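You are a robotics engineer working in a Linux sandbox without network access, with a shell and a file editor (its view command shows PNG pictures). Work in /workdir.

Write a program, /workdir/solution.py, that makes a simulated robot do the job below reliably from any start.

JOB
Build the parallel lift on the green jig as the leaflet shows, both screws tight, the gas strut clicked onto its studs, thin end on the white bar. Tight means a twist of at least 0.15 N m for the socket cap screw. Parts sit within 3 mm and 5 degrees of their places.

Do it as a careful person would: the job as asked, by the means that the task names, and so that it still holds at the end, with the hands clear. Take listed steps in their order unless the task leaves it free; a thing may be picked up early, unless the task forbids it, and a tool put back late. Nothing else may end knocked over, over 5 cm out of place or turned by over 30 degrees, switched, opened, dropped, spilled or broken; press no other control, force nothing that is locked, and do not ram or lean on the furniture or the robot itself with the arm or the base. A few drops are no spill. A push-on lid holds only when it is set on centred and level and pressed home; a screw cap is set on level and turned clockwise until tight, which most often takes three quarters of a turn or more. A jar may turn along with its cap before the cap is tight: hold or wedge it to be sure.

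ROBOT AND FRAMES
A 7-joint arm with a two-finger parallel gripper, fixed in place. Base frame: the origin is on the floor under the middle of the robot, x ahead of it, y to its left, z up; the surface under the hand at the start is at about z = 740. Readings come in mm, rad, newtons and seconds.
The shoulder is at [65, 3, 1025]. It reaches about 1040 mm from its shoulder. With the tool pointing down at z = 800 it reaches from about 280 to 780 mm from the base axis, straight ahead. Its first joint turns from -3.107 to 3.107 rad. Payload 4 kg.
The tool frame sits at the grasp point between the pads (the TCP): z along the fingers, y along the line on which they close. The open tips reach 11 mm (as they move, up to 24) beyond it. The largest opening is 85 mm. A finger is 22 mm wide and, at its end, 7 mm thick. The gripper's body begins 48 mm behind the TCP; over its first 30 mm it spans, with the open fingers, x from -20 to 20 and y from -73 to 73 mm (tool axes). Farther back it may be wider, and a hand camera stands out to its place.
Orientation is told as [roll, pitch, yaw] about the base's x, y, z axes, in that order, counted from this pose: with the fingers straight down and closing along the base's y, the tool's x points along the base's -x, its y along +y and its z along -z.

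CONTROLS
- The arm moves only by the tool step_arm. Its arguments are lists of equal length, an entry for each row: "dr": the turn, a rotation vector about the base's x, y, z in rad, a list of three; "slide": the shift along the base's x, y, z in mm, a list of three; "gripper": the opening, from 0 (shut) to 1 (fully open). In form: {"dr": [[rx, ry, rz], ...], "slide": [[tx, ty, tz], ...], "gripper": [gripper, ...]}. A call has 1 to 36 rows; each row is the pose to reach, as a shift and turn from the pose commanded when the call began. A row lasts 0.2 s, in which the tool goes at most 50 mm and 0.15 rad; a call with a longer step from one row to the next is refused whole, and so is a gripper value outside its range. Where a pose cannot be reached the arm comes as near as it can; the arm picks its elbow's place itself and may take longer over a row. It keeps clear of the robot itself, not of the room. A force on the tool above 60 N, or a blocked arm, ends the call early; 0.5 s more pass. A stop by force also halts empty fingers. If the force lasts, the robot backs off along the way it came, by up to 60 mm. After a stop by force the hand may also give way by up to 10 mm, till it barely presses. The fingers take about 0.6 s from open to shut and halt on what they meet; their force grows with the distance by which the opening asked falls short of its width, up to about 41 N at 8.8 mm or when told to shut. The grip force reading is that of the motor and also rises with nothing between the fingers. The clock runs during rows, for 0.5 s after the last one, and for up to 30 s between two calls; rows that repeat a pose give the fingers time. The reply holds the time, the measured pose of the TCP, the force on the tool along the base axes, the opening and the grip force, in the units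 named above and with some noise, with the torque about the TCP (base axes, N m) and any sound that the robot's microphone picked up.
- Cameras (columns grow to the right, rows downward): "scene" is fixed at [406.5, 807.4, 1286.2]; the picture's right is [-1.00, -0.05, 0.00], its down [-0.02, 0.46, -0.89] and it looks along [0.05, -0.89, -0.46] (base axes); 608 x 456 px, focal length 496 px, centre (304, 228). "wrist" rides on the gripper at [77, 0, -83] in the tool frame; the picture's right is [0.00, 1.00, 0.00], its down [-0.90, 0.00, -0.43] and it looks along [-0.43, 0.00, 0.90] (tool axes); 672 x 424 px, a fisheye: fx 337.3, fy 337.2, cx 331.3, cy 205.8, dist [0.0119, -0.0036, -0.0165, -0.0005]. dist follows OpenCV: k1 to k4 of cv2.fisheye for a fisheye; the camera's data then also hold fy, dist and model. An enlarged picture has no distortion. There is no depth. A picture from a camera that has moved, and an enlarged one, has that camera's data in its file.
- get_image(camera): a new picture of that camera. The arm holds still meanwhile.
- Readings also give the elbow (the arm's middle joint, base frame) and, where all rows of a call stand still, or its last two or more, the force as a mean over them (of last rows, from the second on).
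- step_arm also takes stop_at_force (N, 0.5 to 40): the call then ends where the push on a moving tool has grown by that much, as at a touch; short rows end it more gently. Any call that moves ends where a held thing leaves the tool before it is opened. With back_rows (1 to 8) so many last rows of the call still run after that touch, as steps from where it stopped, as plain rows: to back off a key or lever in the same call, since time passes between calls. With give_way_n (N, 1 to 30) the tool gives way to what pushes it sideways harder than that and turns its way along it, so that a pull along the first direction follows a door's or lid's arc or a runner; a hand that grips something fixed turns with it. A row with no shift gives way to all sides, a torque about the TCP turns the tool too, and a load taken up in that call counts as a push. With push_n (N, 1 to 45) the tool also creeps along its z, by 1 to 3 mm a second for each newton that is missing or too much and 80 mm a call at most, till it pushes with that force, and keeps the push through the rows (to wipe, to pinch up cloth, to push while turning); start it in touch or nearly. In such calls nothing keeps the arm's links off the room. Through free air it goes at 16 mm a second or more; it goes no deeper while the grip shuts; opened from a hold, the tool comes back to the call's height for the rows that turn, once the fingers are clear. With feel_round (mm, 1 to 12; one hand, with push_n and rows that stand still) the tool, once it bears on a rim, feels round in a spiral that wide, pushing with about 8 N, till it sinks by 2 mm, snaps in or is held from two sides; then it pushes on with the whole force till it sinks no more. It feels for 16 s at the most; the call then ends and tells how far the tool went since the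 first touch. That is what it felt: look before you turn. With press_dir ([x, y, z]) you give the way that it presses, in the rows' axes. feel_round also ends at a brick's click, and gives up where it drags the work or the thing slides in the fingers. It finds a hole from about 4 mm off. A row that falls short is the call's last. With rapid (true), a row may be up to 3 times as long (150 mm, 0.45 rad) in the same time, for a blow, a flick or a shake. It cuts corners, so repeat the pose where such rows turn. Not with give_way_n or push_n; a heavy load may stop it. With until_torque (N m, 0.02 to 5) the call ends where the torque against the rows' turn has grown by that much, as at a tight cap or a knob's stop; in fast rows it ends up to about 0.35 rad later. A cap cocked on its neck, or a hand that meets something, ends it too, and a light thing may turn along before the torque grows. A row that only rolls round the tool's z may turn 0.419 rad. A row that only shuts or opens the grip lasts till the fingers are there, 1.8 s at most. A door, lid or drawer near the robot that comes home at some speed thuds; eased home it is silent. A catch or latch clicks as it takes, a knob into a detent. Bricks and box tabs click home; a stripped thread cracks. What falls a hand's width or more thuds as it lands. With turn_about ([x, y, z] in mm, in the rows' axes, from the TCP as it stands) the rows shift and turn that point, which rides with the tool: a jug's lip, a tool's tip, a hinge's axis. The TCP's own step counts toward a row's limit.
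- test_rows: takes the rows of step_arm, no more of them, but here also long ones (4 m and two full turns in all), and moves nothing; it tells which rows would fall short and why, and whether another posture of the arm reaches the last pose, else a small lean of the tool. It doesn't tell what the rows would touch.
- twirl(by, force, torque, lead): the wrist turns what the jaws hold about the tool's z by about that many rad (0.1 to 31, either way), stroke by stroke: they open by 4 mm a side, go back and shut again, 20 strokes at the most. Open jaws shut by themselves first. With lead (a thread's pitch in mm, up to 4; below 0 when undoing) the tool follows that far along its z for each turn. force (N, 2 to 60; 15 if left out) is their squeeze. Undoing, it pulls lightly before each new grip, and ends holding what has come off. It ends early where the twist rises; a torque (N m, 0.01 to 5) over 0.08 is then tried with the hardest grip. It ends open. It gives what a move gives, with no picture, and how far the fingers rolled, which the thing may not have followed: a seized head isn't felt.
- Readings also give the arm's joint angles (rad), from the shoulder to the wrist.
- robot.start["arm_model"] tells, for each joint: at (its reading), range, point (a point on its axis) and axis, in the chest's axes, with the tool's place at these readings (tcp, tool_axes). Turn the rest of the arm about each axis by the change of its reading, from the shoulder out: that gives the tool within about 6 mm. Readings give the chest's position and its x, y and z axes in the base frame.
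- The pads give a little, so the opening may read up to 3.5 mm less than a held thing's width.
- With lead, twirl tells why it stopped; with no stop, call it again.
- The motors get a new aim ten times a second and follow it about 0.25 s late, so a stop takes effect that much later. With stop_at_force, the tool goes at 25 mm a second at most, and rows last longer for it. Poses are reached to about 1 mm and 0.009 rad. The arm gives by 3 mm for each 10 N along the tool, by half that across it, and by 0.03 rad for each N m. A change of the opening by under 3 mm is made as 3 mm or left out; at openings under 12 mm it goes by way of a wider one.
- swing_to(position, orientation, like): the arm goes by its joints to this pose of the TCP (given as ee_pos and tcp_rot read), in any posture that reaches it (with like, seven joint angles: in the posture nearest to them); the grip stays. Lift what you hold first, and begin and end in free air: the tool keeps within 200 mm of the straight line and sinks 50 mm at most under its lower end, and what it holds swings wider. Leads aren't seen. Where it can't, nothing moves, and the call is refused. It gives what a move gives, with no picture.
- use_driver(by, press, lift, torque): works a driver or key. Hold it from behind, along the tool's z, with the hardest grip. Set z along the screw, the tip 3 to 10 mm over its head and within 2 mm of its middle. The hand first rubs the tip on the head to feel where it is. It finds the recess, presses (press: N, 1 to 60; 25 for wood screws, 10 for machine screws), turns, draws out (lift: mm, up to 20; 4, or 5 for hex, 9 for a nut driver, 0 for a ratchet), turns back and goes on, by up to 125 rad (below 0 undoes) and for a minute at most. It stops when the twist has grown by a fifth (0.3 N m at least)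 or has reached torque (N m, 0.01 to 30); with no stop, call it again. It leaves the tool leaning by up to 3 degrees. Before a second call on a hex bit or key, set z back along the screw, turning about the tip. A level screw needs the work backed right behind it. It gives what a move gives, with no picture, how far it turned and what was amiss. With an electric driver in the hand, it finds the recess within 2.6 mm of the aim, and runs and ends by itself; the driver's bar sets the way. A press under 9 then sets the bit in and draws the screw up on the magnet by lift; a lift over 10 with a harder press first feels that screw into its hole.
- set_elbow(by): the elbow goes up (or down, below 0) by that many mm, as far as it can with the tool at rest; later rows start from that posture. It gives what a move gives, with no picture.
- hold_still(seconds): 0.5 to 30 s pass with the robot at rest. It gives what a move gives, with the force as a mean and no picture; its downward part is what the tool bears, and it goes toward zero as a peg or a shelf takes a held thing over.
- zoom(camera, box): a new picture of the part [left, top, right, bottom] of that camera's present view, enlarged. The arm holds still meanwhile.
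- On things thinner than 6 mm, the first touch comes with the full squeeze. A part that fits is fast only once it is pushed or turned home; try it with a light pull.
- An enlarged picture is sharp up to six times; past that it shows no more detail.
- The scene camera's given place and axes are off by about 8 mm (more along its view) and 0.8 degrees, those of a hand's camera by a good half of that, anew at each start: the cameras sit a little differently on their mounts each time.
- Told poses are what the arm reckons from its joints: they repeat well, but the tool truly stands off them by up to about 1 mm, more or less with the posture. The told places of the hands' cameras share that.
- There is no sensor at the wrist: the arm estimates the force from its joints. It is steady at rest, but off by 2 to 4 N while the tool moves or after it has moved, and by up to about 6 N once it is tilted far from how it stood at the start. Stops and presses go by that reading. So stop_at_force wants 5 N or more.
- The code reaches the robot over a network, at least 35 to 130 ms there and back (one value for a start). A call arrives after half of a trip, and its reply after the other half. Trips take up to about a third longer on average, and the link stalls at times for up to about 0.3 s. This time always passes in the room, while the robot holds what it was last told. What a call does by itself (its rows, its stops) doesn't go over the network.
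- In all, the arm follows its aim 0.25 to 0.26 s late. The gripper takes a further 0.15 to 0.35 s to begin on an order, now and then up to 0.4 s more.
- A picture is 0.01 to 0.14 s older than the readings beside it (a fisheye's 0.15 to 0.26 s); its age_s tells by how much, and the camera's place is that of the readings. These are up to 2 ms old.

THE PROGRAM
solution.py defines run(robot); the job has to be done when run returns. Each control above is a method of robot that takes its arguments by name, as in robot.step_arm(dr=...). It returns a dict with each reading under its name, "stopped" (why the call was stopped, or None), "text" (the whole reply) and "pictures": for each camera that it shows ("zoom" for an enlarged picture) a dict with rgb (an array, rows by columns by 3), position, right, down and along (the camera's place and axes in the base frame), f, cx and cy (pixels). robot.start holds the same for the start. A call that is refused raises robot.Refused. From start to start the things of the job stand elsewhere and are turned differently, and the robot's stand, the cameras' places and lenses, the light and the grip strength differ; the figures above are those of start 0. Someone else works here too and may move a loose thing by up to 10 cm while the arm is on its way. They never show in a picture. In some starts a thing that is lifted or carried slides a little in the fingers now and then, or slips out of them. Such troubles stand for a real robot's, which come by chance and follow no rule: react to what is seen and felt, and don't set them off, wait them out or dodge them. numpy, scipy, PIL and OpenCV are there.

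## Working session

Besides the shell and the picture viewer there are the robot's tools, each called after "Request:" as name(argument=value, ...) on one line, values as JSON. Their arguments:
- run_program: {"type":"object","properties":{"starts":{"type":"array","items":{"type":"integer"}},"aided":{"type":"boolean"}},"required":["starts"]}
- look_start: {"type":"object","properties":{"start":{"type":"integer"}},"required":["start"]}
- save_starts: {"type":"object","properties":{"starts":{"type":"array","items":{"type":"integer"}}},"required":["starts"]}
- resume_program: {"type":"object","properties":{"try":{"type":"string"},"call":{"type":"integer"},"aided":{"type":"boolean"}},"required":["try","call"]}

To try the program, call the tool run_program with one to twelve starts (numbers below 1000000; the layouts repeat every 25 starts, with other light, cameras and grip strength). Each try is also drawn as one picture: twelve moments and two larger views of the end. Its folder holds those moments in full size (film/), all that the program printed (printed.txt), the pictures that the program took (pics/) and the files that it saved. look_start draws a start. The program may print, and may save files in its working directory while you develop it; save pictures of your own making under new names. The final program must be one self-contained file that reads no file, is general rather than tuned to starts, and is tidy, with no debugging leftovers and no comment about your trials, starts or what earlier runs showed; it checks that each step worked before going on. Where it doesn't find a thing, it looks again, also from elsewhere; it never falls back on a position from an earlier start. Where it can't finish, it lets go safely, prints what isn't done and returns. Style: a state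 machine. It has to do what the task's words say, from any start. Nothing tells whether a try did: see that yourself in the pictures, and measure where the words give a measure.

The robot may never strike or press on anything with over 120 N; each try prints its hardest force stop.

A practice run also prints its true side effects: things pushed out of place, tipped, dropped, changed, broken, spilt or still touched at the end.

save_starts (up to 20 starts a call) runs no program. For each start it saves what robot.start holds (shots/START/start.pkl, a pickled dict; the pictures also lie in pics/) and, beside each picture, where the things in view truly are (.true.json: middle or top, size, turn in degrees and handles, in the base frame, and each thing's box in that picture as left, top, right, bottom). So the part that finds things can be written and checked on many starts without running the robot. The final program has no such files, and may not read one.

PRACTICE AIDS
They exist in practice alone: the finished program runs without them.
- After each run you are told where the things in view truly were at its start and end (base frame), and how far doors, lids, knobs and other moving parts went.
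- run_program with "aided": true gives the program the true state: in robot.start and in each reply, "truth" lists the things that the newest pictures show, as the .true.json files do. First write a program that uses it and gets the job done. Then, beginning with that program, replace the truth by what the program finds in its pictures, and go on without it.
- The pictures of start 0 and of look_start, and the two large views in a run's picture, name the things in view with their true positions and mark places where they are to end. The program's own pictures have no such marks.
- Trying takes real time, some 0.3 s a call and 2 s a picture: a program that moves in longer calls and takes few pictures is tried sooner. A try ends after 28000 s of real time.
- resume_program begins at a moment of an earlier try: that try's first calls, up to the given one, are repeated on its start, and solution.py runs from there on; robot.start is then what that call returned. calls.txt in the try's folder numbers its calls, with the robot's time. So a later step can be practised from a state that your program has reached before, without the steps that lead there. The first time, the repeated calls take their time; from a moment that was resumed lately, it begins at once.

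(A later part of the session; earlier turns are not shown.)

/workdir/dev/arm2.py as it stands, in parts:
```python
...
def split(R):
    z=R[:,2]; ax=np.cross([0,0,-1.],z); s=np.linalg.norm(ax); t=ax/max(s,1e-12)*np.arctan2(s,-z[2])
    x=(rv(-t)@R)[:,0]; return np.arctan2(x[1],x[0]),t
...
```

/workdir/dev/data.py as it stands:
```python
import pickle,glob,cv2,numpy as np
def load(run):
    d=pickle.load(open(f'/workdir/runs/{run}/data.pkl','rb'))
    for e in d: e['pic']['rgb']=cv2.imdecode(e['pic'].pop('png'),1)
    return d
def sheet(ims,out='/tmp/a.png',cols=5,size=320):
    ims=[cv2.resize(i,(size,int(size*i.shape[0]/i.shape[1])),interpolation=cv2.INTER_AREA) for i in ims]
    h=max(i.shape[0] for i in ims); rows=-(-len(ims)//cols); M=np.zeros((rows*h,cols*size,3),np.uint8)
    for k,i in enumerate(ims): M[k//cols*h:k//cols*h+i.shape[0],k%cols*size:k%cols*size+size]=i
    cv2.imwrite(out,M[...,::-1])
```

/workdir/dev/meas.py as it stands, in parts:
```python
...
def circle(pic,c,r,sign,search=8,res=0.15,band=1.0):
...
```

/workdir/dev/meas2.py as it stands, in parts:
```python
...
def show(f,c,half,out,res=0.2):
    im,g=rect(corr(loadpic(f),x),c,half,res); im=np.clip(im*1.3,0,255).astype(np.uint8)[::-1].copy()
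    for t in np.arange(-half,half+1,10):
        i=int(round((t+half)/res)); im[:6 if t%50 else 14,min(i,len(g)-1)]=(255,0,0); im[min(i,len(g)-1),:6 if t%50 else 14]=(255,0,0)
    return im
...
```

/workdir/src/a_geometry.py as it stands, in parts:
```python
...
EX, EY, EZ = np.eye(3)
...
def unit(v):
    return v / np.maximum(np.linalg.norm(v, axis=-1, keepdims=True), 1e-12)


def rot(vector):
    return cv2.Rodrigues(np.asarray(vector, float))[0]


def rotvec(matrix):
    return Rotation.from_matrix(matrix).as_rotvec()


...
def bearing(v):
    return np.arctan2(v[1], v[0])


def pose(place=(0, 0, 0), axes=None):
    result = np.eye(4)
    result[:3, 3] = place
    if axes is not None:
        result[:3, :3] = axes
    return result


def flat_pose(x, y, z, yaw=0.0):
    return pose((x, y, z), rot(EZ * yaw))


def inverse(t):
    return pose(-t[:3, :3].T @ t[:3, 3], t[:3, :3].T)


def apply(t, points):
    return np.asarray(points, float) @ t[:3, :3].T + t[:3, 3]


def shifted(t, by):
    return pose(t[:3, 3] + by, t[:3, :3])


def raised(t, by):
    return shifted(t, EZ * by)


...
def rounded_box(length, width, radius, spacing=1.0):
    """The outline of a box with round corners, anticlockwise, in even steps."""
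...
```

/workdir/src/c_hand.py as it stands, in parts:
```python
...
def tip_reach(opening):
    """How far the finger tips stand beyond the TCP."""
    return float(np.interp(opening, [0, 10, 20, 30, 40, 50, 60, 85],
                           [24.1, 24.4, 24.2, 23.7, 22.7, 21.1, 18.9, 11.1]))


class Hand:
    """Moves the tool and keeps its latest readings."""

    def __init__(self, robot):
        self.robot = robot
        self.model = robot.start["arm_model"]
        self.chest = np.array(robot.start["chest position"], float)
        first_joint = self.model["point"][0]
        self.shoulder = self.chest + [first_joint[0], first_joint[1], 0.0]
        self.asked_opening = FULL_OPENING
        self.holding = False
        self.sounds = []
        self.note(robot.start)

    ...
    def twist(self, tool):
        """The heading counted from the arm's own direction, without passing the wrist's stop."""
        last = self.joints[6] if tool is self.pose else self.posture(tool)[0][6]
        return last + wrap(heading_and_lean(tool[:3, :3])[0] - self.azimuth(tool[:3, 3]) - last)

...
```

View /tmp/a.png

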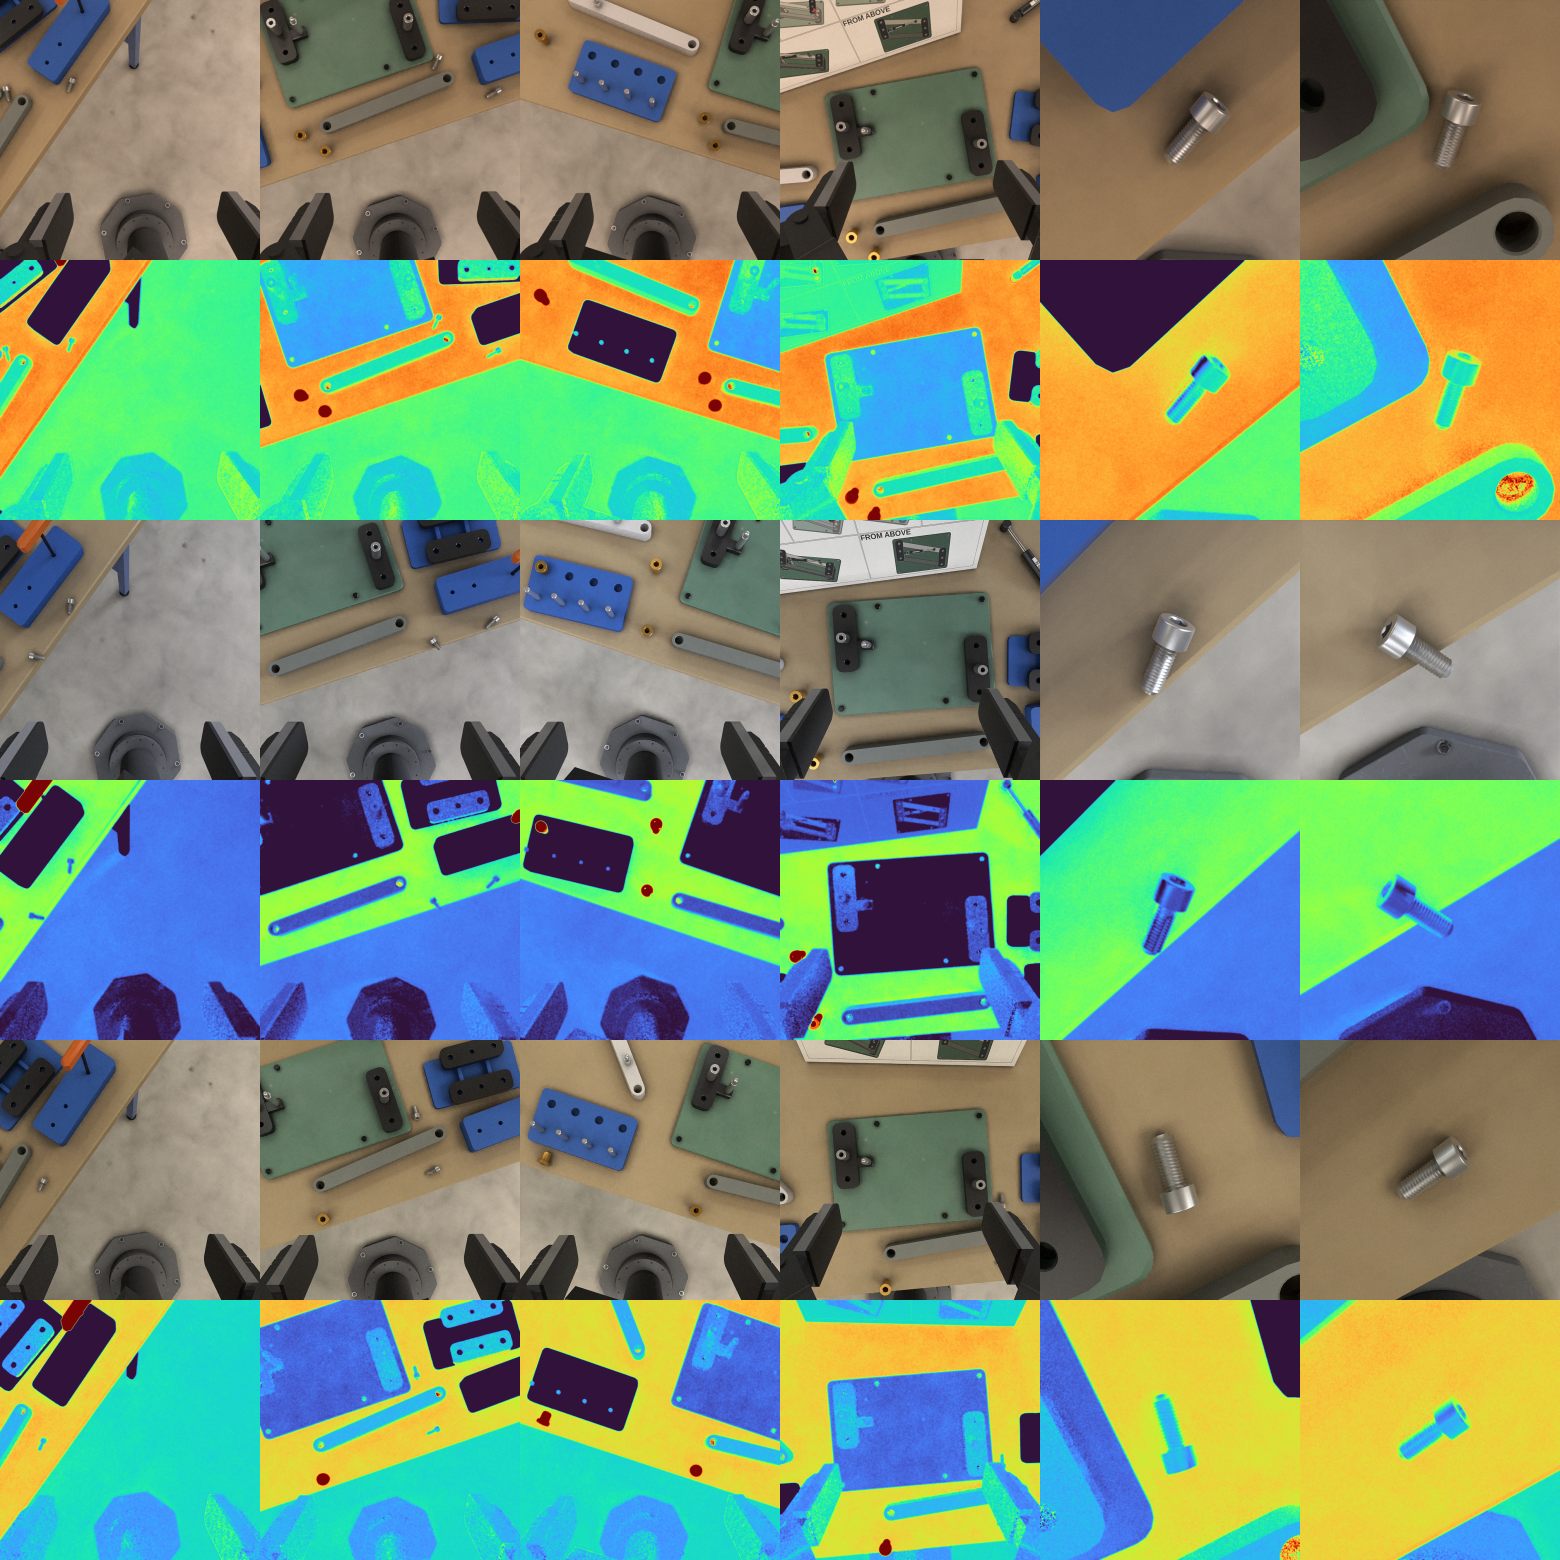

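```bash
cd /workdir; cat > src/b_shapes.py <<'E'


# ---------------------------------------------------------------------------------------
# Shapes: one description serves for seeing things and for keeping clear of them
# ---------------------------------------------------------------------------------------

class Block:
    """A prism with round corners along the z of its frame."""

    def __init__(self, colour, length, width, low, high, radius=0.5, frame=np.eye(4)):
        self.colour, self.radius = colour, radius
        self.frame = frame @ pose((0, 0, (low + high) / 2))
        self.half = np.array([length, width, high - low]) / 2
        self.spacing = np.clip(max(length, width, high - low) / 60, 0.7, 8.0)
        self.rim = np.pad(rounded_box(length, width, radius, self.spacing), ((0, 0), (0, 1)))
        ends = EZ * self.half[2]
        self.corners = apply(self.frame, np.vstack([self.rim + ends, self.rim - ends]))

    def distance(self, points):
        """Signed distance of points, given in the shape's frame, from the surface."""
        q = np.abs(apply(inverse(self.frame), points)) - self.half
        x, y = q[..., 0] + self.radius, q[..., 1] + self.radius
        side = (np.hypot(np.maximum(x, 0), np.maximum(y, 0))
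                + np.minimum(np.maximum(x, y), 0) - self.radius)
        return (np.hypot(np.maximum(side, 0), np.maximum(q[..., 2], 0))
                + np.minimum(np.maximum(side, q[..., 2]), 0))

    def silhouette(self, eye):
        """Points of the outline as seen from the eye, each with the outline's direction."""
        eye = apply(inverse(self.frame), eye)
        along = unit(np.roll(self.rim, -1, 0) - np.roll(self.rim, 1, 0))
        facing = np.sum(np.cross(along, EZ) * (eye - self.rim), axis=1) > 0
        points, tangents = [], []
        for end in (1, -1):
            end_seen = end * eye[2] > self.half[2]
            edge = facing != end_seen
            points.append(self.rim[edge] + EZ * end * self.half[2])
            tangents.append(along[edge] * (end if end_seen else -end))
        heights = np.arange(self.spacing / 2 - self.half[2], self.half[2], self.spacing)
        for k in np.flatnonzero(facing != np.roll(facing, -1)):
            points.append((self.rim[k] + self.rim[(k + 1) % len(facing)]) / 2
                          + np.outer(heights, EZ))
            tangents.append(np.tile(EZ if facing[k] else -EZ, (len(heights), 1)))
        return apply(self.frame, np.vstack(points)), np.vstack(tangents) @ self.frame[:3, :3].T


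def peg(colour, diameter, low, high, x=0.0, y=0.0):
    return Block(colour, diameter, diameter, low, high, diameter / 2, pose((x, y, 0)))


def rod(colour, diameter, start, end, z):
    return Block(colour, diameter, diameter, start, end, diameter / 2,
                 pose((0, 0, z), rot(EY * np.pi / 2)))


class Ring:
    """A circle on a face that looks along the shape's z; the rim of a hole, unless solid."""

    def __init__(self, x, y, z, radius, solid=False):
        self.centre, self.solid = np.array([x, y, z], float), solid
        angles = np.linspace(0, 2 * np.pi, 40, endpoint=False)
        outward = np.c_[np.cos(angles), np.sin(angles), np.zeros(40)]
        self.points, self.tangents = self.centre + radius * outward, np.cross(EZ, outward)


class Shape:
    """A kind of thing, with the poses in which it can rest on a level surface."""

    def __init__(self, name, blocks, rings=(), rests=(np.eye(4),), round_about_z=False):
        self.name, self.blocks, self.rings, self.rests = name, blocks, rings, rests
        self.round_about_z = round_about_z
        self.corners = np.vstack([b.corners for b in blocks] + [r.points for r in rings])
        self.centre = (self.corners.min(axis=0) + self.corners.max(axis=0)) / 2
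        self.radius = np.linalg.norm(self.corners - self.centre, axis=1).max()


class Thing:
    """A shape at a pose."""

    def __init__(self, shape, at, score=1.0):
        self.shape, self.pose, self.score = shape, at, score
        self.fitted = False

    @property
    def centre(self):
        return apply(self.pose, self.shape.centre)

    @property
    def corners(self):
        return apply(self.pose, self.shape.corners)

    @property
    def upright(self):
        return self.pose[2, 2] > 0.9

    def distance(self, points):
        local = apply(inverse(self.pose), points)
        return np.min([block.distance(local) for block in self.shape.blocks], axis=0)


def lying(radius, height, droop):
    """A round part on its side: it rests on its rim at a height, and its foot points along x."""
    axes = rot(-EY * (np.pi / 2 - droop))
    return pose(EZ * radius * np.cos(droop) - axes @ (EZ * height), axes)


TABLE_HEIGHT = 740.0
JIG_TOP, LINK_TOP, POST_TOP, BALL_TOP = 8.0, 20.0, 45.9, 59.2
LINKS = np.array([[38.0, 124.3], [-38.0, -124.3]])
HOLE_OFFSET = np.array([45.0, 0.0])
DOWEL_HOLES = np.array([link + side * HOLE_OFFSET for link in LINKS for side in (1, -1)])
BALL_POST = np.array([23.5, 82.0])
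BAR_HOLE, BAR_STUD, STRUT_SOCKET = 130.0, 76.3, 77.3

JIG = Shape("jig", [Block("green", 222, 317, 0, JIG_TOP, 10)]
            + [Block("black", 128, 42, JIG_TOP, LINK_TOP, 14, pose((*at, 0))) for at in LINKS]
            + [Block("black", 22, 46, JIG_TOP, 14, 5, pose((*(BALL_POST + [0, 10]), 0))),
               peg(None, 13, 14, 47, *BALL_POST), peg(None, 10, 47, BALL_TOP, *BALL_POST)]
            + [peg(None, 18.2, LINK_TOP, POST_TOP, *at) for at in LINKS]
            + [peg("black", 12, JIG_TOP, 12, *(side * np.array(at)))
               for at in ((96.5, 59.3), (96.5, -144.3)) for side in (1, -1)],
            [Ring(*at, LINK_TOP - 0.5, 5.1) for at in DOWEL_HOLES]
            + [Ring(*at, POST_TOP - 0.3, 4.0) for at in LINKS])
DOWEL = Shape("dowel", [peg("steel", 10, 1, 49)], [Ring(0, 0, 50, 4.1, solid=True)],
              (np.eye(4), lying(5, 25, 0)), round_about_z=True)
BUSH = Shape("bush", [peg("brass", 16, 0, 20), peg("brass", 22.8, 20, 25)],
             [Ring(0, 0, 24.7, 5.2)], (np.eye(4), lying(11.4, 20, 0.168)), round_about_z=True)
SCREW = Shape("screw", [peg("steel", 7.7, 0, 20), peg("steel", 13, 20, 28)], (),
              (lying(6.5, 20, 0.15),), round_about_z=True)
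BAR_RINGS = [Ring(side * BAR_HOLE, 0, 19.5, 8.2) for side in (1, -1)]
PLAIN_BAR = Shape("plain bar", [Block("grey", 288, 28, 0, 20, 14)], BAR_RINGS)
WHITE_BAR = Shape("white bar", [Block("white", 288, 28, 0, 20, 14),
                                peg(None, 10, 20, 39.2, BAR_STUD)], BAR_RINGS)
PLATE = Shape("plate", [Block("black", 128, 42, 0, 8, 14)],
              [Ring(45, 0, 7.7, 5.2), Ring(-45, 0, 7.7, 5.2), Ring(0, 0, 7.7, 4.4)])
STRUT = Shape("strut", [peg("black", 18, 0, 18, STRUT_SOCKET), peg("black", 18, 0, 18, -STRUT_SOCKET),
                        rod("steel", 17, -68, 13, 9), rod("steel", 5.5, 13, 68, 9)])
DOWEL_BOARD = Shape("dowel board", [Block("blue", 200, 110, 0, 14, 9)])
PLATE_REST = Shape("plate rest", [Block("blue", 190, 100, 0, 4, 9)]
                   + [Block(None, 150, 8, 4, 16, 1, pose((0, y, 0))) for y in (22, -22)])
KEY_BOARD = Shape("key board", [Block("blue", 160, 60, 0, 22, 8)])
KEY = Shape("key", [Block("orange", 90, 16, 90, 106, 6), peg(None, 7, 4, 90)])
LEAFLET = Shape("leaflet", [Block("white", 297, 420, -2, 0, 0.5,
                                  pose(axes=rot(-EY * 1.10)) @ pose((148.5, 0, 0))),
                            Block(None, 170, 400, 0, 2, 0.5, pose((105, 0, 0)))])
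E
cat > src/d_vision.py <<'E'


# ---------------------------------------------------------------------------------------
# Seeing
# ---------------------------------------------------------------------------------------

# Each colour as ranges of (lightness, warmth, greenness), counted from the table's own.
COLOURS = {"table": ((-9, 9), (-0.16, 0.2), (-0.09, 0.09)),
           "brass": ((-9, 9), (0.22, 9), (0.07, 9)),
           "orange": ((-9, 9), (0.55, 9), (-9, 0.1)),
           "blue": ((-9, 9), (-9, -0.8), (-9, 9)),
           "green": ((-0.9, 9), (-0.8, -0.2), (0.07, 9)),
           "steel": ((-9, 9), (-0.8, -0.16), (-9, 0.06)),
           "white": ((0.15, 9), (-0.8, -0.16), (-9, 0.06)),
           "grey": ((-0.6, 0.2), (-0.8, -0.16), (-9, 0.07)),
           "black": ((-9, -0.6), (-0.8, 0.1), (-9, 0.09))}
COLOUR_BLUR = (0.16, 0.1, 0.04)
EDGE_WEIGHTS = np.array([1.0, 1.5, 2.0])
SIGHT_STEPS = np.array([1, 2.5, 5, 8, 12, 17, 23, 30, 38, 48, 60, 75, 90, 110])[:, None, None]


def colour_features(rgb):
    r, g, b = cv2.split(np.log(cv2.GaussianBlur(rgb.astype(np.float32), (0, 0), 0.7) + 6))
    return cv2.merge([(r + g + b) / 3, r - b, g - (r + b) / 2])


def table_colour(pictures):
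    """The table is the warmest of the large surfaces in view."""
    pixels = np.vstack([colour_features(p["rgb"])[::6, ::6].reshape(-1, 3) for p in pictures])
    counts, bins = np.histogram(pixels[:, 1], np.arange(-0.5, 1.5, 0.02))
    counts = ndimage.gaussian_filter1d(counts.astype(float), 1.5)
    peaks = (counts == ndimage.maximum_filter1d(counts, 9)) & (counts > 0.15 * counts.max())
    warmth = bins[np.flatnonzero(peaks)[-1]] + 0.01
    return np.median(pixels[np.abs(pixels[:, 1] - warmth) < 0.06], axis=0)


class View:
    """An enlarged picture of the wrist camera."""

    def __init__(self, picture, tool, opening, table, correction=np.eye(4)):
        self.told = pose(picture["position"],
                         np.c_[picture["right"], picture["down"], picture["along"]])
        self.camera = self.told @ correction
        self.f = picture["f"]
        self.middle = np.array([picture["cx"], picture["cy"]]) - 0.5
        self.features = colour_features(picture["rgb"]) - np.float32(table)
        self.size = np.array(self.features.shape[1::-1])
        self.tool, self.maps = tool, {}
        self.clear = 1 - self.cover([apply(tool, part) for part in finger_parts(opening)], 1.5)

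    @property
    def eye(self):
        return self.camera[:3, 3]

    def project(self, points):
        p = apply(inverse(self.camera), points)
        return self.middle + self.f * p[..., :2] / np.maximum(p[..., 2:], 1.0)

    def scale(self, points):
        """Pixels to the millimetre at these points."""
        return self.f / np.maximum(apply(inverse(self.camera), points)[..., 2], 1.0)

    def cover(self, clouds, margin):
        """A mask of the convex hulls of point clouds, grown by a margin in mm."""
        mask = np.zeros(self.size[::-1], np.uint8)
        for cloud in clouds:
            cloud = cloud[self.scale(cloud) < self.f / 20]
            if len(cloud) > 2:
                hull = cv2.convexHull(np.int32(np.clip(self.project(cloud), -9000, 9000)))
                cv2.fillConvexPoly(mask, hull, 1)
                grown = int(2 * margin * np.median(self.scale(cloud))) + 1
                cv2.polylines(mask, [hull], True, 1, min(grown, 200))
        return mask.astype(np.float32)

    def colour(self, name):
        """How well each pixel suits a colour, from 0 to 1."""
        if name not in self.maps:
            suits = np.ones(self.size[::-1], np.float32)
            for x, (low, high), blur in zip(cv2.split(self.features), COLOURS[name], COLOUR_BLUR):
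                suits *= np.clip(np.minimum(x - low, high - x) / (2 * blur) + 0.5, 0, 1)
            self.maps[name] = suits
        return self.maps[name]

    def shows(self, points, border=4):
        uv = self.project(points).reshape(-1, 2)
        inside = np.all((uv > border) & (uv < self.size - 1 - border), axis=1)
        return inside & (sample(self.clear, uv[:, None])[:, 0] > 0.99)

    def flatten(self, image, corner, size, step, height):
        """The image as it falls on a level plane, with columns along x and rows along y."""
        intrinsic = np.array([[self.f, 0, self.middle[0]], [0, self.f, self.middle[1]], [0, 0, 1]])
        plane = self.camera[:3, :3].T @ np.c_[EX * step, EY * step, np.r_[corner, height] - self.eye]
        blur = 0.4 * step * self.f / abs(self.eye[2] - height)
        flat = cv2.warpPerspective(cv2.GaussianBlur(image, (0, 0), blur), intrinsic @ plane,
                                   tuple(size), flags=cv2.INTER_LINEAR | cv2.WARP_INVERSE_MAP)
        columns, rows = np.ogrid[:size[0], :size[1]]
        return flat * (plane[2, 0] * columns + plane[2, 1] * rows + plane[2, 2] > 0).T


def sample(image, uv):
    uv = np.float32(uv)
    return cv2.remap(image, uv[..., 0], uv[..., 1], cv2.INTER_LINEAR,
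                     borderMode=cv2.BORDER_REPLICATE)


class Outline:
    """The edges of a thing that a view should show."""

    def __init__(self, thing, view, others=()):
        eye = apply(inverse(thing.pose), view.eye)
        pieces = [(*block.silhouette(eye), block.colour or "") for block in thing.shape.blocks]
        pieces += [(ring.points, ring.tangents, "" if ring.solid else "hole")
                   for ring in thing.shape.rings if eye[2] > ring.centre[2]]
        points = apply(thing.pose, np.vstack([piece[0] for piece in pieces]))
        tangents = np.vstack([piece[1] for piece in pieces]) @ thing.pose[:3, :3].T
        colours = np.concatenate([[piece[2]] * len(piece[0]) for piece in pieces])
        sight = points + SIGHT_STEPS * unit(view.eye - points)
        exposed = np.ones(len(points), bool)
        if thing.shape.blocks:
            exposed = thing.distance(sight).min(axis=0) > -0.8
        seen = exposed & view.shows(points)
        for other in others:
            if (other is not thing and np.linalg.norm(other.centre - thing.centre)
                    < other.shape.radius + thing.shape.radius + 60):
                seen &= other.distance(sight).min(axis=0) > -0.5
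        self.view, self.share = view, seen.sum() / max(exposed.sum(), 1)
        self.points, self.colours = points[seen], colours[seen]
        self.uv, self.scale = view.project(self.points), view.scale(self.points)
        run = unit(view.project(self.points + 0.1 * tangents[seen]) - self.uv)
        self.outward = np.c_[-run[:, 1], run[:, 0]]

    def across(self, offsets):
        """Pixels at offsets in mm from each edge point, outward."""
        return self.uv[:, None] + np.multiply.outer(self.scale, offsets)[..., None] * self.outward[:, None]

    def own_colour(self, offsets):
        result = np.zeros((len(self.points), len(offsets)))
        for name in set(self.colours) & set(COLOURS):
            of = self.colours == name
            result[of] = sample(self.view.colour(name), self.across(offsets)[of])
        return result

    def strength(self, offsets, blur):
        """How much the picture looks like this edge at each offset, from 0 to 1."""
        sigma = max(blur, 0.9 / self.scale.mean()) / (offsets[1] - offsets[0])

        def step(profile):
            return ndimage.gaussian_filter1d(profile, sigma, axis=1, order=1) * sigma * 2.5

        change = step(sample(self.view.features, self.across(offsets)))
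        size = np.linalg.norm(change * EDGE_WEIGHTS, axis=2)
        hole = self.colours == "hole"
        size[hole] *= np.where(change[hole, :, 0] > 0, 1.0, 0.3)
        coloured = np.isin(self.colours, list(COLOURS))[:, None]
        return (np.where(coloured, 0.5, 1.0) * size / (size + 0.3)
                + 0.5 * np.clip(-step(self.own_colour(offsets)), 0, 1))

    def response(self, centre, freedom):
        """How far each edge point moves outward for a step along each freedom."""
        moves = freedom[:, None, 3:] + np.cross(freedom[:, None, :3], self.points - centre)
        shift = (self.view.project(self.points + 0.1 * moves) - self.uv) / 0.1
        return (np.sum(shift * self.outward, axis=2) / self.scale).T


def freedoms(thing, shifts=(EX, EY), turns=(EZ,)):
    """Ways in which a thing may be off, each scaled to move it by about a millimetre."""
    if thing.shape.round_about_z:
        turns = [axis for axis in turns if abs(unit(axis) @ thing.pose[:3, 2]) < 0.9]
    return np.array([np.r_[0, 0, 0, shift] for shift in shifts]
                    + [np.r_[axis / thing.shape.radius, 0, 0, 0] for axis in turns])


def nudged(thing, twist):
    turn = rot(twist[:3])
    return pose(thing.centre + twist[3:] - turn @ thing.centre, turn) @ thing.pose


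def fit(thing, views, reach, freedom=None, others=()):
    """Moves a thing by up to about reach till its edges lie on those in the views."""
    thing = Thing(thing.shape, thing.pose)
    freedom = freedoms(thing) if freedom is None else freedom
    dice = np.random.default_rng(0)
    for span in [s for s in (reach, reach / 2.5, reach / 6) if s > 0.9] + [0.8, 0.5]:
        outlines = [o for o in (Outline(thing, v, others) for v in views) if len(o.points) > 5]
        if not outlines:
            thing.score = 0.0
            return thing
        offsets = np.linspace(-2 * span - 0.6, 2 * span + 0.6, 101)
        strength = np.vstack([o.strength(offsets, span / 7) for o in outlines])
        response = np.vstack([o.response(thing.centre, freedom) for o in outlines])
        rows, best = np.arange(len(strength))[:, None], np.zeros(len(freedom))
        for spread, count in ((1.0, 1200), (0.35, 300), (0.12, 200), (0.04, 100), (0.015, 100)):
            trials = best + dice.uniform(-1, 1, (count, len(best))) * span * spread
            trials[0] = best
            at = np.clip((response @ trials.T - offsets[0]) / (offsets[1] - offsets[0]), 0, 99.99)
            index = at.astype(int)
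            value = strength[rows, index] + (at - index) * np.diff(strength)[rows, index]
            merit = value.mean(axis=0) - 0.004 * np.sum((trials / span) ** 2, axis=1)
            best = trials[merit.argmax()]
        thing.pose = nudged(thing, best @ freedom)
    thing.sharpness = merit.max()
    thing.score, thing.share = agreement(thing, views, others)
    return thing


def agreement(thing, views, others=()):
    """How well the colours on both sides of a thing's outline suit it, and how much is seen."""
    votes, share = [np.zeros(8)], 0.0
    for view in views:
        outline = Outline(thing, view, others)
        coloured = np.isin(outline.colours, list(COLOURS))
        if coloured.any():
            depth = max(1.0, 1.8 / outline.scale.mean(), thing.shape.radius / 60)
            sides = outline.own_colour(depth * np.array([-1.6, -1.0, 1.0, 1.6]))[coloured]
            votes.append(np.clip(sides[:, :2].max(axis=1) - sides[:, 2:].min(axis=1), 0, 1))
            share = max(share, outline.share)
    return np.concatenate(votes).mean(), share


def chart(views, colour, corner, size, step, height, known=()):
    """A level map of a colour from all views: 1 where it is, -1 where not, 0 where unseen."""
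    total, weight = np.zeros((2, size[1], size[0]), np.float32)
    x, y = np.meshgrid(*(c + step * np.arange(n, dtype=np.float32) for c, n in zip(corner, size)))
    for view in views:
        hiding = [np.c_[c[:, :2], np.maximum(c[:, 2], height)] for thing in known
                  for c in (apply(thing.pose, b.corners) for b in thing.shape.blocks)
                  if c[:, 2].max() > height - 2]
        clear = view.clear * (1 - view.cover(hiding, 1.0))
        steep = 1 / (1 + ((x - view.eye[0]) ** 2 + (y - view.eye[1]) ** 2)
                     / (view.eye[2] - height) ** 2) ** 3
        total += steep * view.flatten(clear * (2 * view.colour(colour) - 1), corner, size, step, height)
        weight += steep * view.flatten(clear, corner, size, step, height)
    return total / (weight + 0.02)


def stencils(shape, at, step, height):
    """For each colour of a shape, weights that reward it inside and punish it around."""
    half = int((shape.radius + 12) / step) + 2
    centre = apply(at, shape.centre)
    names = sorted({b.colour for b in shape.blocks if b.colour})
    painted = np.zeros((2 * half + 1,) * 2, np.uint8)
    for block in shape.blocks:
        corners = apply(at, block.corners)
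        corners = corners[corners[:, 2] < height + 45]
        if block.colour:
            hull = cv2.convexHull(np.int32(((corners - centre)[:, :2] / step + half) * 16))
            cv2.fillConvexPoly(painted, hull, 1 + names.index(block.colour), shift=4)
    result = {}
    for k, name in enumerate(names):
        inside = painted == k + 1
        gap = ndimage.distance_transform_edt(painted == 0 if name == "steel" else ~inside)
        around = (gap > 0) & (ndimage.distance_transform_edt(~inside) <= 4)
        result[name] = np.float32(inside / inside.sum() - around / around.sum()) / 2 / len(names)
    return result


def candidates(shape, rest, floor, views, centre, extent, count, known):
    """The best matches for a shape in one resting pose, on a map round a centre."""
    base = raised(rest, floor)
    tops = [apply(base, b.corners)[:, 2] for b in shape.blocks if b.colour]
    height = max(tops[0].max() - 3, floor + 4) if shape is not LEAFLET else floor + 4
    step = np.clip(shape.radius / 22, 1.2, 4.0)
    corner = np.asarray(centre[:2]) - extent
    size = np.int32(2 * np.asarray(extent) / step * np.ones(2))
    charts, best, best_yaw = {}, np.full(size[::-1], -1.0, np.float32), np.zeros(size[::-1])
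    turns = 1 if shape.round_about_z and abs(rest[2, 2]) > 0.9 else int(min(shape.radius * 2, 100))
    for yaw in np.arange(turns) * 2 * np.pi / turns:
        score = 0
        for name, weights in stencils(shape, flat_pose(0, 0, 0, yaw) @ base, step, height).items():
            if name not in charts:
                charts[name] = chart(views, name, corner, size, step, height, known)
            score = score + cv2.filter2D(charts[name], -1, weights, borderType=cv2.BORDER_CONSTANT)
        best_yaw[score > best] = yaw
        best = np.maximum(best, score)
    peaks = np.argwhere((best == ndimage.maximum_filter(best, 9)) & (best > 0.2))
    found = []
    for row, column in sorted(peaks, key=lambda p: -best[p[0], p[1]])[:count]:
        thing = Thing(shape, flat_pose(0, 0, 0, best_yaw[row, column]) @ base, best[row, column])
        thing.pose = shifted(thing.pose, np.r_[corner + step * np.array([column, row])
                                               - thing.centre[:2], 0])
        found.append(thing)
    return found


def reversed_thing(thing):
    return Thing(thing.shape, nudged(thing, np.r_[EZ * np.pi, 0, 0, 0]))


def best_views(thing, views, count=2):
    """The views that show most of a thing, and most steeply."""
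    def merit(view):
        return view.shows(thing.corners).mean() * (1 + unit(view.eye - thing.centre)[2])
    return [view for view in sorted(views, key=merit, reverse=True)[:count] if merit(view) > 0.3]
E
cat > /tmp/fingers.py <<'E'

def finger_parts(opening):
    """The corners of convex pieces that make up the fingers, in the tool's frame."""
    tip, inner = tip_reach(opening), opening / 2
    knuckle = np.interp(opening, [0, 85], [62, 69]), np.interp(opening, [0, 85], [-63, -84])
    pieces = (([(inner, tip), (inner + 7.5, tip), (inner + 14.5, tip - 37), (inner, tip - 38)], 11),
              ([(inner + 2, tip - 38), (inner + 15, tip - 37), (inner + 32, tip - 47), knuckle,
                (30, -85)], 13.5),
              ([(inner + 1, tip - 41), (inner + 14, tip - 41), (20, -80), (7, -80)], 20))
    return [np.array([(x, side * y, z) for y, z in outline for x in (-half, half)])
            for outline, half in pieces for side in (1, -1)]
E
python3 - <<'E'
s=open('/workdir/src/c_hand.py').read()
s=s.replace('\n\nclass Hand:', '\n'+open('/tmp/fingers.py').read()+'\n\nclass Hand:',1)
open('/workdir/src/c_hand.py','w').write(s)
E
cat > dev/lib.py <<'E'
import glob,sys,time
sys.path.insert(0,'/workdir/dev')
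from data import *
exec(''.join(open(f).read() for f in sorted(glob.glob('/workdir/src/*.py'))))
np.set_printoptions(precision=2,suppress=True,linewidth=200)
RUNS=['019_start13']+['020_start%d'%i for i in (0,1,2,4,8,14)]
def views_of(d,corr=np.eye(4)):
    T=table_colour([e['pic'] for e in d if e['tag']=='survey'])
    for e in d: e['view']=View(e['pic'],e['pose'],e['opening'],T,corr); e['view'].rgb=e['pic']['rgb']
    return T
def draw(view,things,others=(),crop=None,up=1):
    im=np.clip(view.rgb*1.2,0,255).astype(np.uint8); o=np.zeros(2)
    if crop is not None:
        uv=view.project(crop.corners); c=(uv.max(0)+uv.min(0))/2; h=np.ptp(uv,axis=0).max()*.6+6; o=c-h; up=400/(2*h)
        im=cv2.warpAffine(im,np.array([[up,0,-o[0]*up],[0,up,-o[1]*up]]),(400,400),flags=cv2.INTER_CUBIC)
    for t in things:
        for p in (Outline(t,view,others).uv-o)*up: cv2.circle(im,(int(p[0]*16),int(p[1]*16)),10,(255,0,255),-1,cv2.LINE_AA,4)
    return im
E
cd dev; cat > t1.py <<'E'
from lib import *
ims=[]
for r in RUNS:
    d=load(r); T=views_of(d); S=[e['view'] for e in d if e['tag']=='survey']; t0=time.time()
    c=candidates(JIG,np.eye(4),740,S,(600,0),np.array([450,700]),3,[]); t1=time.time()
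    v=[e['view'] for e in d if e['tag']=='jig']
    F=[fit(t,v,25,freedoms(t,(EX,EY,EZ))) for t in (c[0],reversed_thing(c[0]))]
    print(r,T,[(round(float(t.score),2)) for t in c],[(t.pose[:3,3],round(np.degrees(bearing(t.pose[:3,0])),1),round(t.score,2),round(t.sharpness,3)) for t in F],round(t1-t0,1),round(time.time()-t1,1))
    if len(ims)<2: im=draw(v[0],[max(F,key=lambda t:t.sharpness)]); im[v[0].clear<.5]//=2; ims.append(im)
sheet(ims,cols=2,size=672)
E
python3 t1.py
```

```text
019_start13 [4.83 0.52 0.06] [0.76, 0.22] [(array([492.55,  93.78, 739.1 ]), np.float64(0.1), np.float64(0.9), np.float64(0.562)), (array([492.58,  93.7 , 739.08]), np.float64(-179.9), np.float64(0.79), np.float64(0.469))] 0.9 0.8
020_start0 [4.89 0.37 0.06] [0.71, 0.27, 0.23] [(array([ 594.1 , -198.94,  749.96]), np.float64(0.7), np.float64(0.92), np.float64(0.535)), (array([ 594.16, -199.02,  749.9 ]), np.float64(-179.3), np.float64(0.81), np.float64(0.457))] 0.9 0.8
020_start1 [4.85 0.53 0.05] [0.74, 0.26, 0.25] [(array([ 696.47, -112.72,  734.61]), np.float64(0.6), np.float64(0.85), np.float64(0.539)), (array([ 696.48, -112.71,  734.65]), np.float64(-179.4), np.float64(0.73), np.float64(0.453))] 0.9 0.7
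020_start2 [4.85 0.47 0.07] [0.77, 0.27, 0.26] [(array([ 590.74, -151.14,  741.15]), np.float64(0.4), np.float64(0.91), np.float64(0.582)), (array([ 590.78, -151.21,  741.11]), np.float64(-179.6), np.float64(0.8), np.float64(0.493))] 0.8 0.8
020_start4 [4.93 0.44 0.07] [0.79, 0.26, 0.21] [(array([647.5 , -48.63, 736.67]), np.float64(0.4), np.float64(0.89), np.float64(0.57)), (array([647.54, -48.66, 736.6 ]), np.float64(-179.7), np.float64(0.78), np.float64(0.478))] 0.9 0.9
020_start8 [5.07 0.47 0.07] [0.8] [(array([ 695.14, -104.44,  737.63]), np.float64(0.0), np.float64(0.89), np.float64(0.54)), (array([ 695.19, -104.48,  737.66]), np.float64(-180.0), np.float64(0.77), np.float64(0.457))] 0.8 0.7
020_start14 [4.94 0.32 0.05] [0.78, 0.27, 0.24] [(array([694.87, -45.42, 742.9 ]), np.float64(-0.2), np.float64(0.92), np.float64(0.577)), (array([694.87, -45.44, 742.8 ]), np.float64(179.8), np.float64(0.8), np.float64(0.479))] 0.9 0.7
```

View /tmp/a.png

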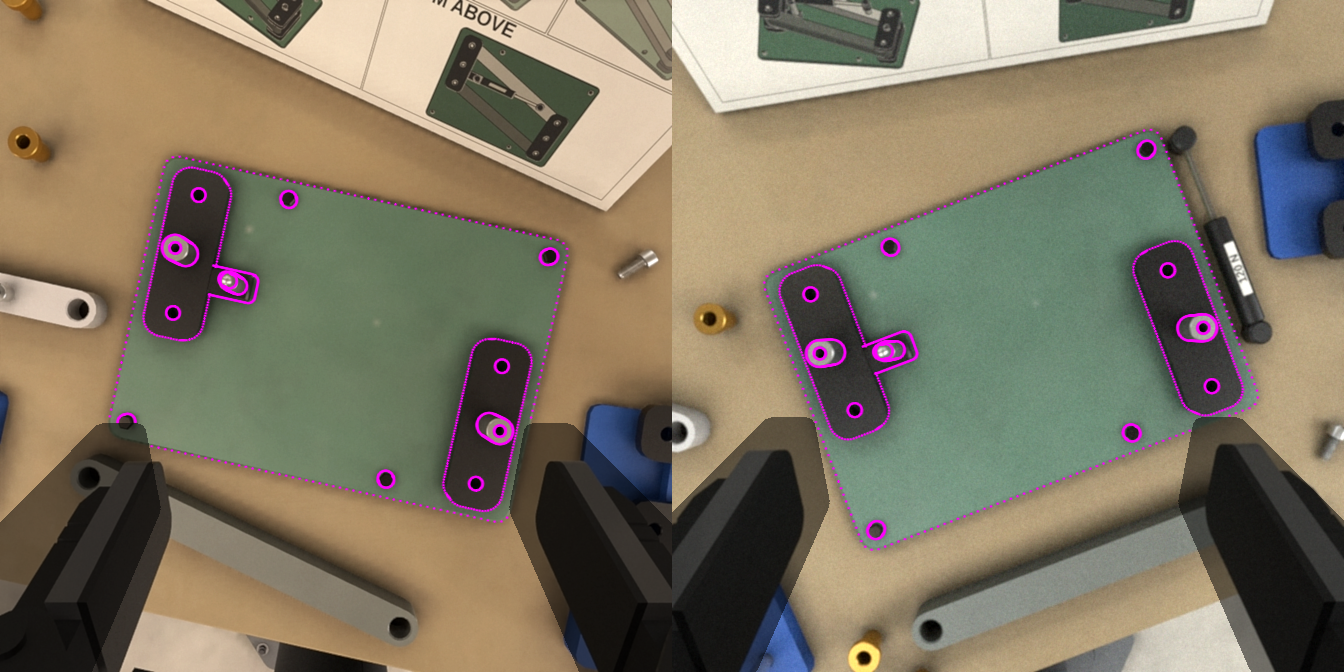

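```bash
cd /workdir; python3 - <<'E'
s=open('src/d_vision.py').read()
s=s.replace('''            votes.append(np.clip(sides[:, :2].max(axis=1) - sides[:, 2:].min(axis=1), 0, 1))
            share = max(share, outline.share)
''','''            votes.append(np.clip(sides[:, :2].max(axis=1) - sides[:, 2:].min(axis=1), 0, 1))
        share = max(share, outline.share)
''')
s=s.replace('''        if not outlines:
            thing.score = 0.0
            return thing''','''        if not outlines:
            return thing''').replace("    thing = Thing(thing.shape, thing.pose)\n","    thing = Thing(thing.shape, thing.pose, 0.0)\n")
s+='''

def mark_at(ring, at, views, reach, others):
    """Where the middle of a ring of a thing at a known pose really lies, or None."""
    mark = Thing(Shape("mark", [], [ring]), at)
    mark = fit(mark, views, reach, freedoms(mark, turns=()), others)
    return mark.centre if mark.share > 0.6 and mark.sharpness > 0.3 else None


def sight_jig(jig, view):
    """The pixels at which a view shows the jig's holes."""
    jig = fit(jig, [view], 22, freedoms(jig, turns=()))
    jig = fit(jig, [view], 10, freedoms(jig, (EX, EY, EZ)))
    marks = [(ring, mark_at(ring, jig.pose, [view], 1.5, [jig])) for ring in JIG.rings]
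    return [(view, ring.centre, view.project(at)) for ring, at in marks
            if at is not None and jig.score > 0.5]


def calibrate(jig, sightings, height_doubt):
    """Finds how the camera really sits on its mount, and the jig's exact pose with it."""
    views = list({id(s[0]): s[0] for s in sightings}.values())

    def unpack(x):
        return pose(x[:3], rot(x[3:6] / 1000)), nudged(jig, np.r_[0, 0, x[6] / 1000, x[7:10]])

    def misfit(x):
        correction, at = unpack(x)
        errors = [x[:3] / 6, x[3:6] / 10, [x[9] / height_doubt], x[10:] / 0.4]
        for view, point, pixel in sightings:
            slip = x[10:].reshape(-1, 3)[views.index(view)]
            p = apply(inverse(view.told @ correction), apply(at, point) + slip)
            errors.append((p[:2] - (pixel - view.middle) / view.f * p[2]) / 0.15)
        return np.concatenate(errors)

    result = least_squares(misfit, np.zeros(10 + 3 * len(views)), loss="soft_l1", f_scale=2.0)
    return (*unpack(result.x), 0.15 * np.median(np.abs(result.fun[-2 * len(sightings):])))
'''
s=s.replace("(*unpack(result.x), 0.15","(*unpack(result.x), result if DEBUG else 0.15") if 0 else s
open('src/d_vision.py','w').write(s)
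s=open('src/b_shapes.py').read()
s=s.replace("        self.fitted = False\n","        self.sharpness = self.share = 0.0\n")
open('src/b_shapes.py','w').write(s)
E
cd dev; cat > t2.py <<'E'
from lib import *
C={}
for r in RUNS:
    d=load(r); T=views_of(d); S=[e['view'] for e in d if e['tag']=='survey']; t0=time.time()
    c=candidates(JIG,np.eye(4),740,S,(600,0),np.array([450,700]),3,[])
    v=[e['view'] for e in d if e['tag']=='jig']
    J=max([fit(t,v,25,freedoms(t,(EX,EY,EZ))) for t in (c[0],reversed_thing(c[0]))],key=lambda t:t.sharpness)
    J.pose[2,3]=740
    sg=[sight_jig(J,e['view']) for e in d if e['tag'] in('jig','cal')]
    for hd in (100,.3):
        corr,at,res=calibrate(J,sum(sg,[]),hd)
        print(r,[len(s) for s in sg],corr[:3,3],rotvec(corr[:3,:3])*1000,at[:3,3],round(np.degrees(bearing(at[:3,0])),2),round(res,3),round(time.time()-t0,1))
    C[r]=(corr,at)
    E=[]
    for s in sg:
        e=[]
        for v,p,uv in s:
            v.camera=v.told@corr; X=apply(at,p); dd=v.camera[:3,:3]@np.r_[(uv-v.middle)/v.f,1]; e.append((v.eye+dd*(X[2]-v.eye[2])/dd[2]-X)[:2])
        E.append(np.mean(e,0) if e else np.zeros(2))
    print('    ',*E)
pickle.dump(C,open('cal.pkl','wb'))
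E
python3 t2.py
```

```text
019_start13 [6, 3, 3, 3, 3, 3] [-3.76 -5.52 -1.05] [-3.49 -5.39  0.65] [495.26 100.48 738.79] 0.01 0.027 4.7
019_start13 [6, 3, 3, 3, 3, 3] [-3.8  -4.88 -2.07] [-2.73 -5.35  0.41] [495.11 100.47 739.93] 0.02 0.03 4.9
     [-0.14 -0.07] [0.08 0.09] [-0.09 -0.2 ] [0.24 0.29] [-0.29 -0.01] [ 0.18 -0.03]
020_start0 [6, 3, 3, 3, 3, 3] [ 1.2  -0.61 10.24] [ 2.6  -0.35 11.54] [ 595.41 -200.8   738.53] 0.02 0.038 4.5
020_start0 [6, 3, 3, 3, 3, 3] [1.13 0.18 9.01] [ 3.52 -0.2  11.15] [ 595.25 -200.72  739.92] 0.04 0.042 4.6
     [-0.39  0.17] [ 0.18 -0.1 ] [-0.04 -0.11] [0.17 0.14] [-0.18 -0.12] [0.15 0.06]
020_start1 [5, 3, 3, 3, 3, 3, 3] [-7.05  4.54 -5.19] [  2.97 -10.68   9.77] [ 695.24 -100.4   738.8 ] 0.02 0.055 5.1
020_start1 [5, 3, 3, 3, 3, 3, 3] [-7.11  5.07 -6.12] [  3.52 -10.58   8.86] [ 695.04 -100.35  739.83] 0.07 0.057 5.3
     [-0.11 -0.12] [0.18 0.12] [-0.32 -1.06] [-0.16  0.08] [0.16 0.2 ] [0.24 0.13] [0.01 0.35]
020_start2 [6, 3, 3, 3, 3, 3] [-0.6  -1.88  0.26] [ 4.44 -2.15  4.86] [ 594.93 -150.78  739.61] 0.1 0.033 4.7
020_start2 [6, 3, 3, 3, 3, 3] [-0.62 -1.66 -0.07] [ 4.7  -2.12  4.76] [ 594.89 -150.76  739.98] 0.11 0.032 4.8
     [-0.2  -0.09] [ 0.19 -0.1 ] [ 0.08 -0.03] [0.06 0.03] [0.1  0.05] [-0.08  0.05]
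020_start4 [6, 3, 3, 3, 3, 3, 3] [-1.66  3.83 -2.75] [2.89 9.69 6.14] [644.69 -51.23 738.18] -0.02 0.047 5.2
020_start4 [6, 3, 3, 3, 3, 3, 3] [-1.8   4.61 -4.18] [3.66 9.96 4.75] [644.39 -51.17 739.77] 0.06 0.05 5.5
     [-0.17  0.04] [ 0.75 -0.2 ] [-0.61  0.18] [-0.01 -0.34] [0.09 0.  ] [ 0.   -0.02] [0.03 0.24]
020_start8 [6, 3, 3, 3, 3, 3, 3] [ 0.8   2.16 -2.87] [  0.89 -11.97   0.59] [693.95 -99.66 738.66] 0.02 0.046 5.0
020_start8 [6, 3, 3, 3, 3, 3, 3] [ 0.71  2.75 -3.89] [  1.52 -11.8   -0.29] [693.74 -99.61 739.83] 0.07 0.051 5.2
     [ 0.04 -0.08] [ 0.38 -0.2 ] [-0.62 -0.49] [-0.21  0.06] [0.21 0.34] [0.12 0.34] [-0.05  0.24]
020_start14 [6, 3, 3, 3, 3, 3, 3] [2.56 1.49 1.47] [ 4.26  7.44 -0.38] [694.84 -51.25 739.95] -0.16 0.052 4.8
020_start14 [6, 3, 3, 3, 3, 3, 3] [2.56 1.51 1.42] [ 4.29  7.44 -0.41] [694.83 -51.25 739.99] -0.16 0.053 4.9
     [-0.25 -0.04] [-0.08  0.14] [ 0.26 -1.22] [-0.41 -0.04] [0.64 0.04] [0.1  0.88] [-0.14  0.29]
```

```bash
cd /workdir; cat >> src/d_vision.py <<'E'


def refine(thing, views, reach, others):
    """Fits a rough match, whichever way round suits best."""
    views = best_views(thing, views, 3)
    trials = [thing, reversed_thing(thing)] if thing.shape.has_ends(thing.pose) else [thing]
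    return max((fit(trial, views, reach, None, others) for trial in trials),
               key=lambda t: t.sharpness * len(t.shape.blocks) + t.score)


def overlaps(thing, other):
    return (np.mean(other.distance(thing.corners * 0.6 + thing.centre * 0.4) < 0) > 0.25
            and not (other.shape is DOWEL_BOARD and thing.upright))


def find(shape, views, centre, extent, floors, known, count):
    """Up to count things of a shape round a centre that are not among the known ones."""
    rough = [thing for rest in shape.rests for floor in floors
             for thing in candidates(shape, rest, floor, views, centre, extent, count + 3, known)]
    fitted = [refine(thing, views, 4 + shape.radius / 14, known) for thing in rough]
    found = []
    for thing in sorted(fitted, key=lambda t: -t.score - t.sharpness):
        if thing.score > 0.3 and not any(overlaps(thing, other) for other in found + known):
            found.append(thing)
    return found
E
python3 - <<'E'
s=open('/workdir/src/b_shapes.py').read()
s=s.replace('''        self.radius = np.linalg.norm(self.corners - self.centre, axis=1).max()
''','''        self.radius = np.linalg.norm(self.corners - self.centre, axis=1).max()

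    def has_ends(self, at):
        return self.name in ("jig", "white bar", "strut") or self.name in ("screw", "bush") and at[2, 2] < 0.5
''')
open('/workdir/src/b_shapes.py','w').write(s)
E
cd dev; cat > t3.py <<'E'
from lib import *
C=pickle.load(open('cal.pkl','rb'))
NAMES={LEAFLET:'leaflet',KEY:'hex key',PLATE:'lift side',DOWEL_BOARD:'pin and',PLATE_REST:'plate rest',KEY_BOARD:'zzz',WHITE_BAR:'studded',PLAIN_BAR:'plain',STRUT:'strut',BUSH:'flanged',DOWEL:'dowel',SCREW:'screw'}
W={}
for r in [RUNS[int(a)] for a in sys.argv[1]]:
    d=load(r); views_of(d,C[r][0]); S=[e['view'] for e in d if e['tag'] in('survey','jig')]
    truth={(t['name'],tuple(t['centre'])):t for e in d for t in e['truth']}.values()
    known=[Thing(JIG,C[r][1])]; print(r)
    for sh,n,fl in ((LEAFLET,1,740),(KEY,1,740),(PLATE,2,756),(DOWEL_BOARD,1,740),(PLATE_REST,1,740),(KEY_BOARD,1,740),(WHITE_BAR,1,740),(PLAIN_BAR,1,740),(STRUT,1,740),(BUSH,4,740),(DOWEL,4,744),(SCREW,2,740)):
        t0=time.time(); F=find(sh,S,(660,0),np.array([450,750]),[fl],known,n); known+=F[:n]; o=''
        for t in F[:n+2]:
            e=min([np.array(x['centre'])-t.centre for x in truth if NAMES[sh] in x['name']]+[np.ones(3)*99],key=np.linalg.norm)
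            o+=' [%.2f %.2f e%s]'%(t.score,t.sharpness,np.round(e[:2]).astype(int) if np.linalg.norm(e[:2])>2 else '')
        print('  ',sh.name,len(F),o,'%.0fs'%(time.time()-t0))
    W[r]=[(t.shape.name,t.pose) for t in known]
    pickle.dump(W[r],open(f'world_{r}.pkl','wb'))
sheet([draw(v,known,known) for v in S[:4]+S[5:9]],cols=4,size=420)
E
python3 t3.py 1
```

```text
020_start0
   leaflet 1  [0.95 0.31 e[-2 -1]] 1s
   key 1  [0.56 0.56 e[-2 -1]] 1s
   plate 2  [0.93 0.64 e] [0.71 0.59 e] 2s
   dowel board 4  [0.94 0.70 e] [0.50 0.33 e[99 99]] [0.40 0.34 e[99 99]] 1s
   plate rest 2  [0.93 0.42 e] [0.85 0.31 e[99 99]] 1s
   key board 2  [0.73 0.64 e[99 99]] [0.52 0.35 e[99 99]] 1s
   white bar 2  [0.55 0.32 e[99 99]] [0.45 0.38 e] 2s
   plain bar 3  [0.82 0.52 e] [0.52 0.22 e[99 99]] [0.46 0.17 e[99 99]] 1s
   strut 1  [0.65 0.40 e] 4s
   bush 4  [0.88 0.54 e] [0.82 0.56 e] [0.83 0.55 e] [0.81 0.56 e] 4s
   dowel 11  [0.74 0.59 e] [0.66 0.55 e] [0.62 0.50 e] [0.56 0.47 e] [0.53 0.33 e[99 99]] [0.54 0.30 e[99 99]] 3s
   screw 4  [0.67 0.39 e] [0.64 0.34 e] [0.42 0.28 e[99 99]] [0.44 0.26 e[99 99]] 2s
```

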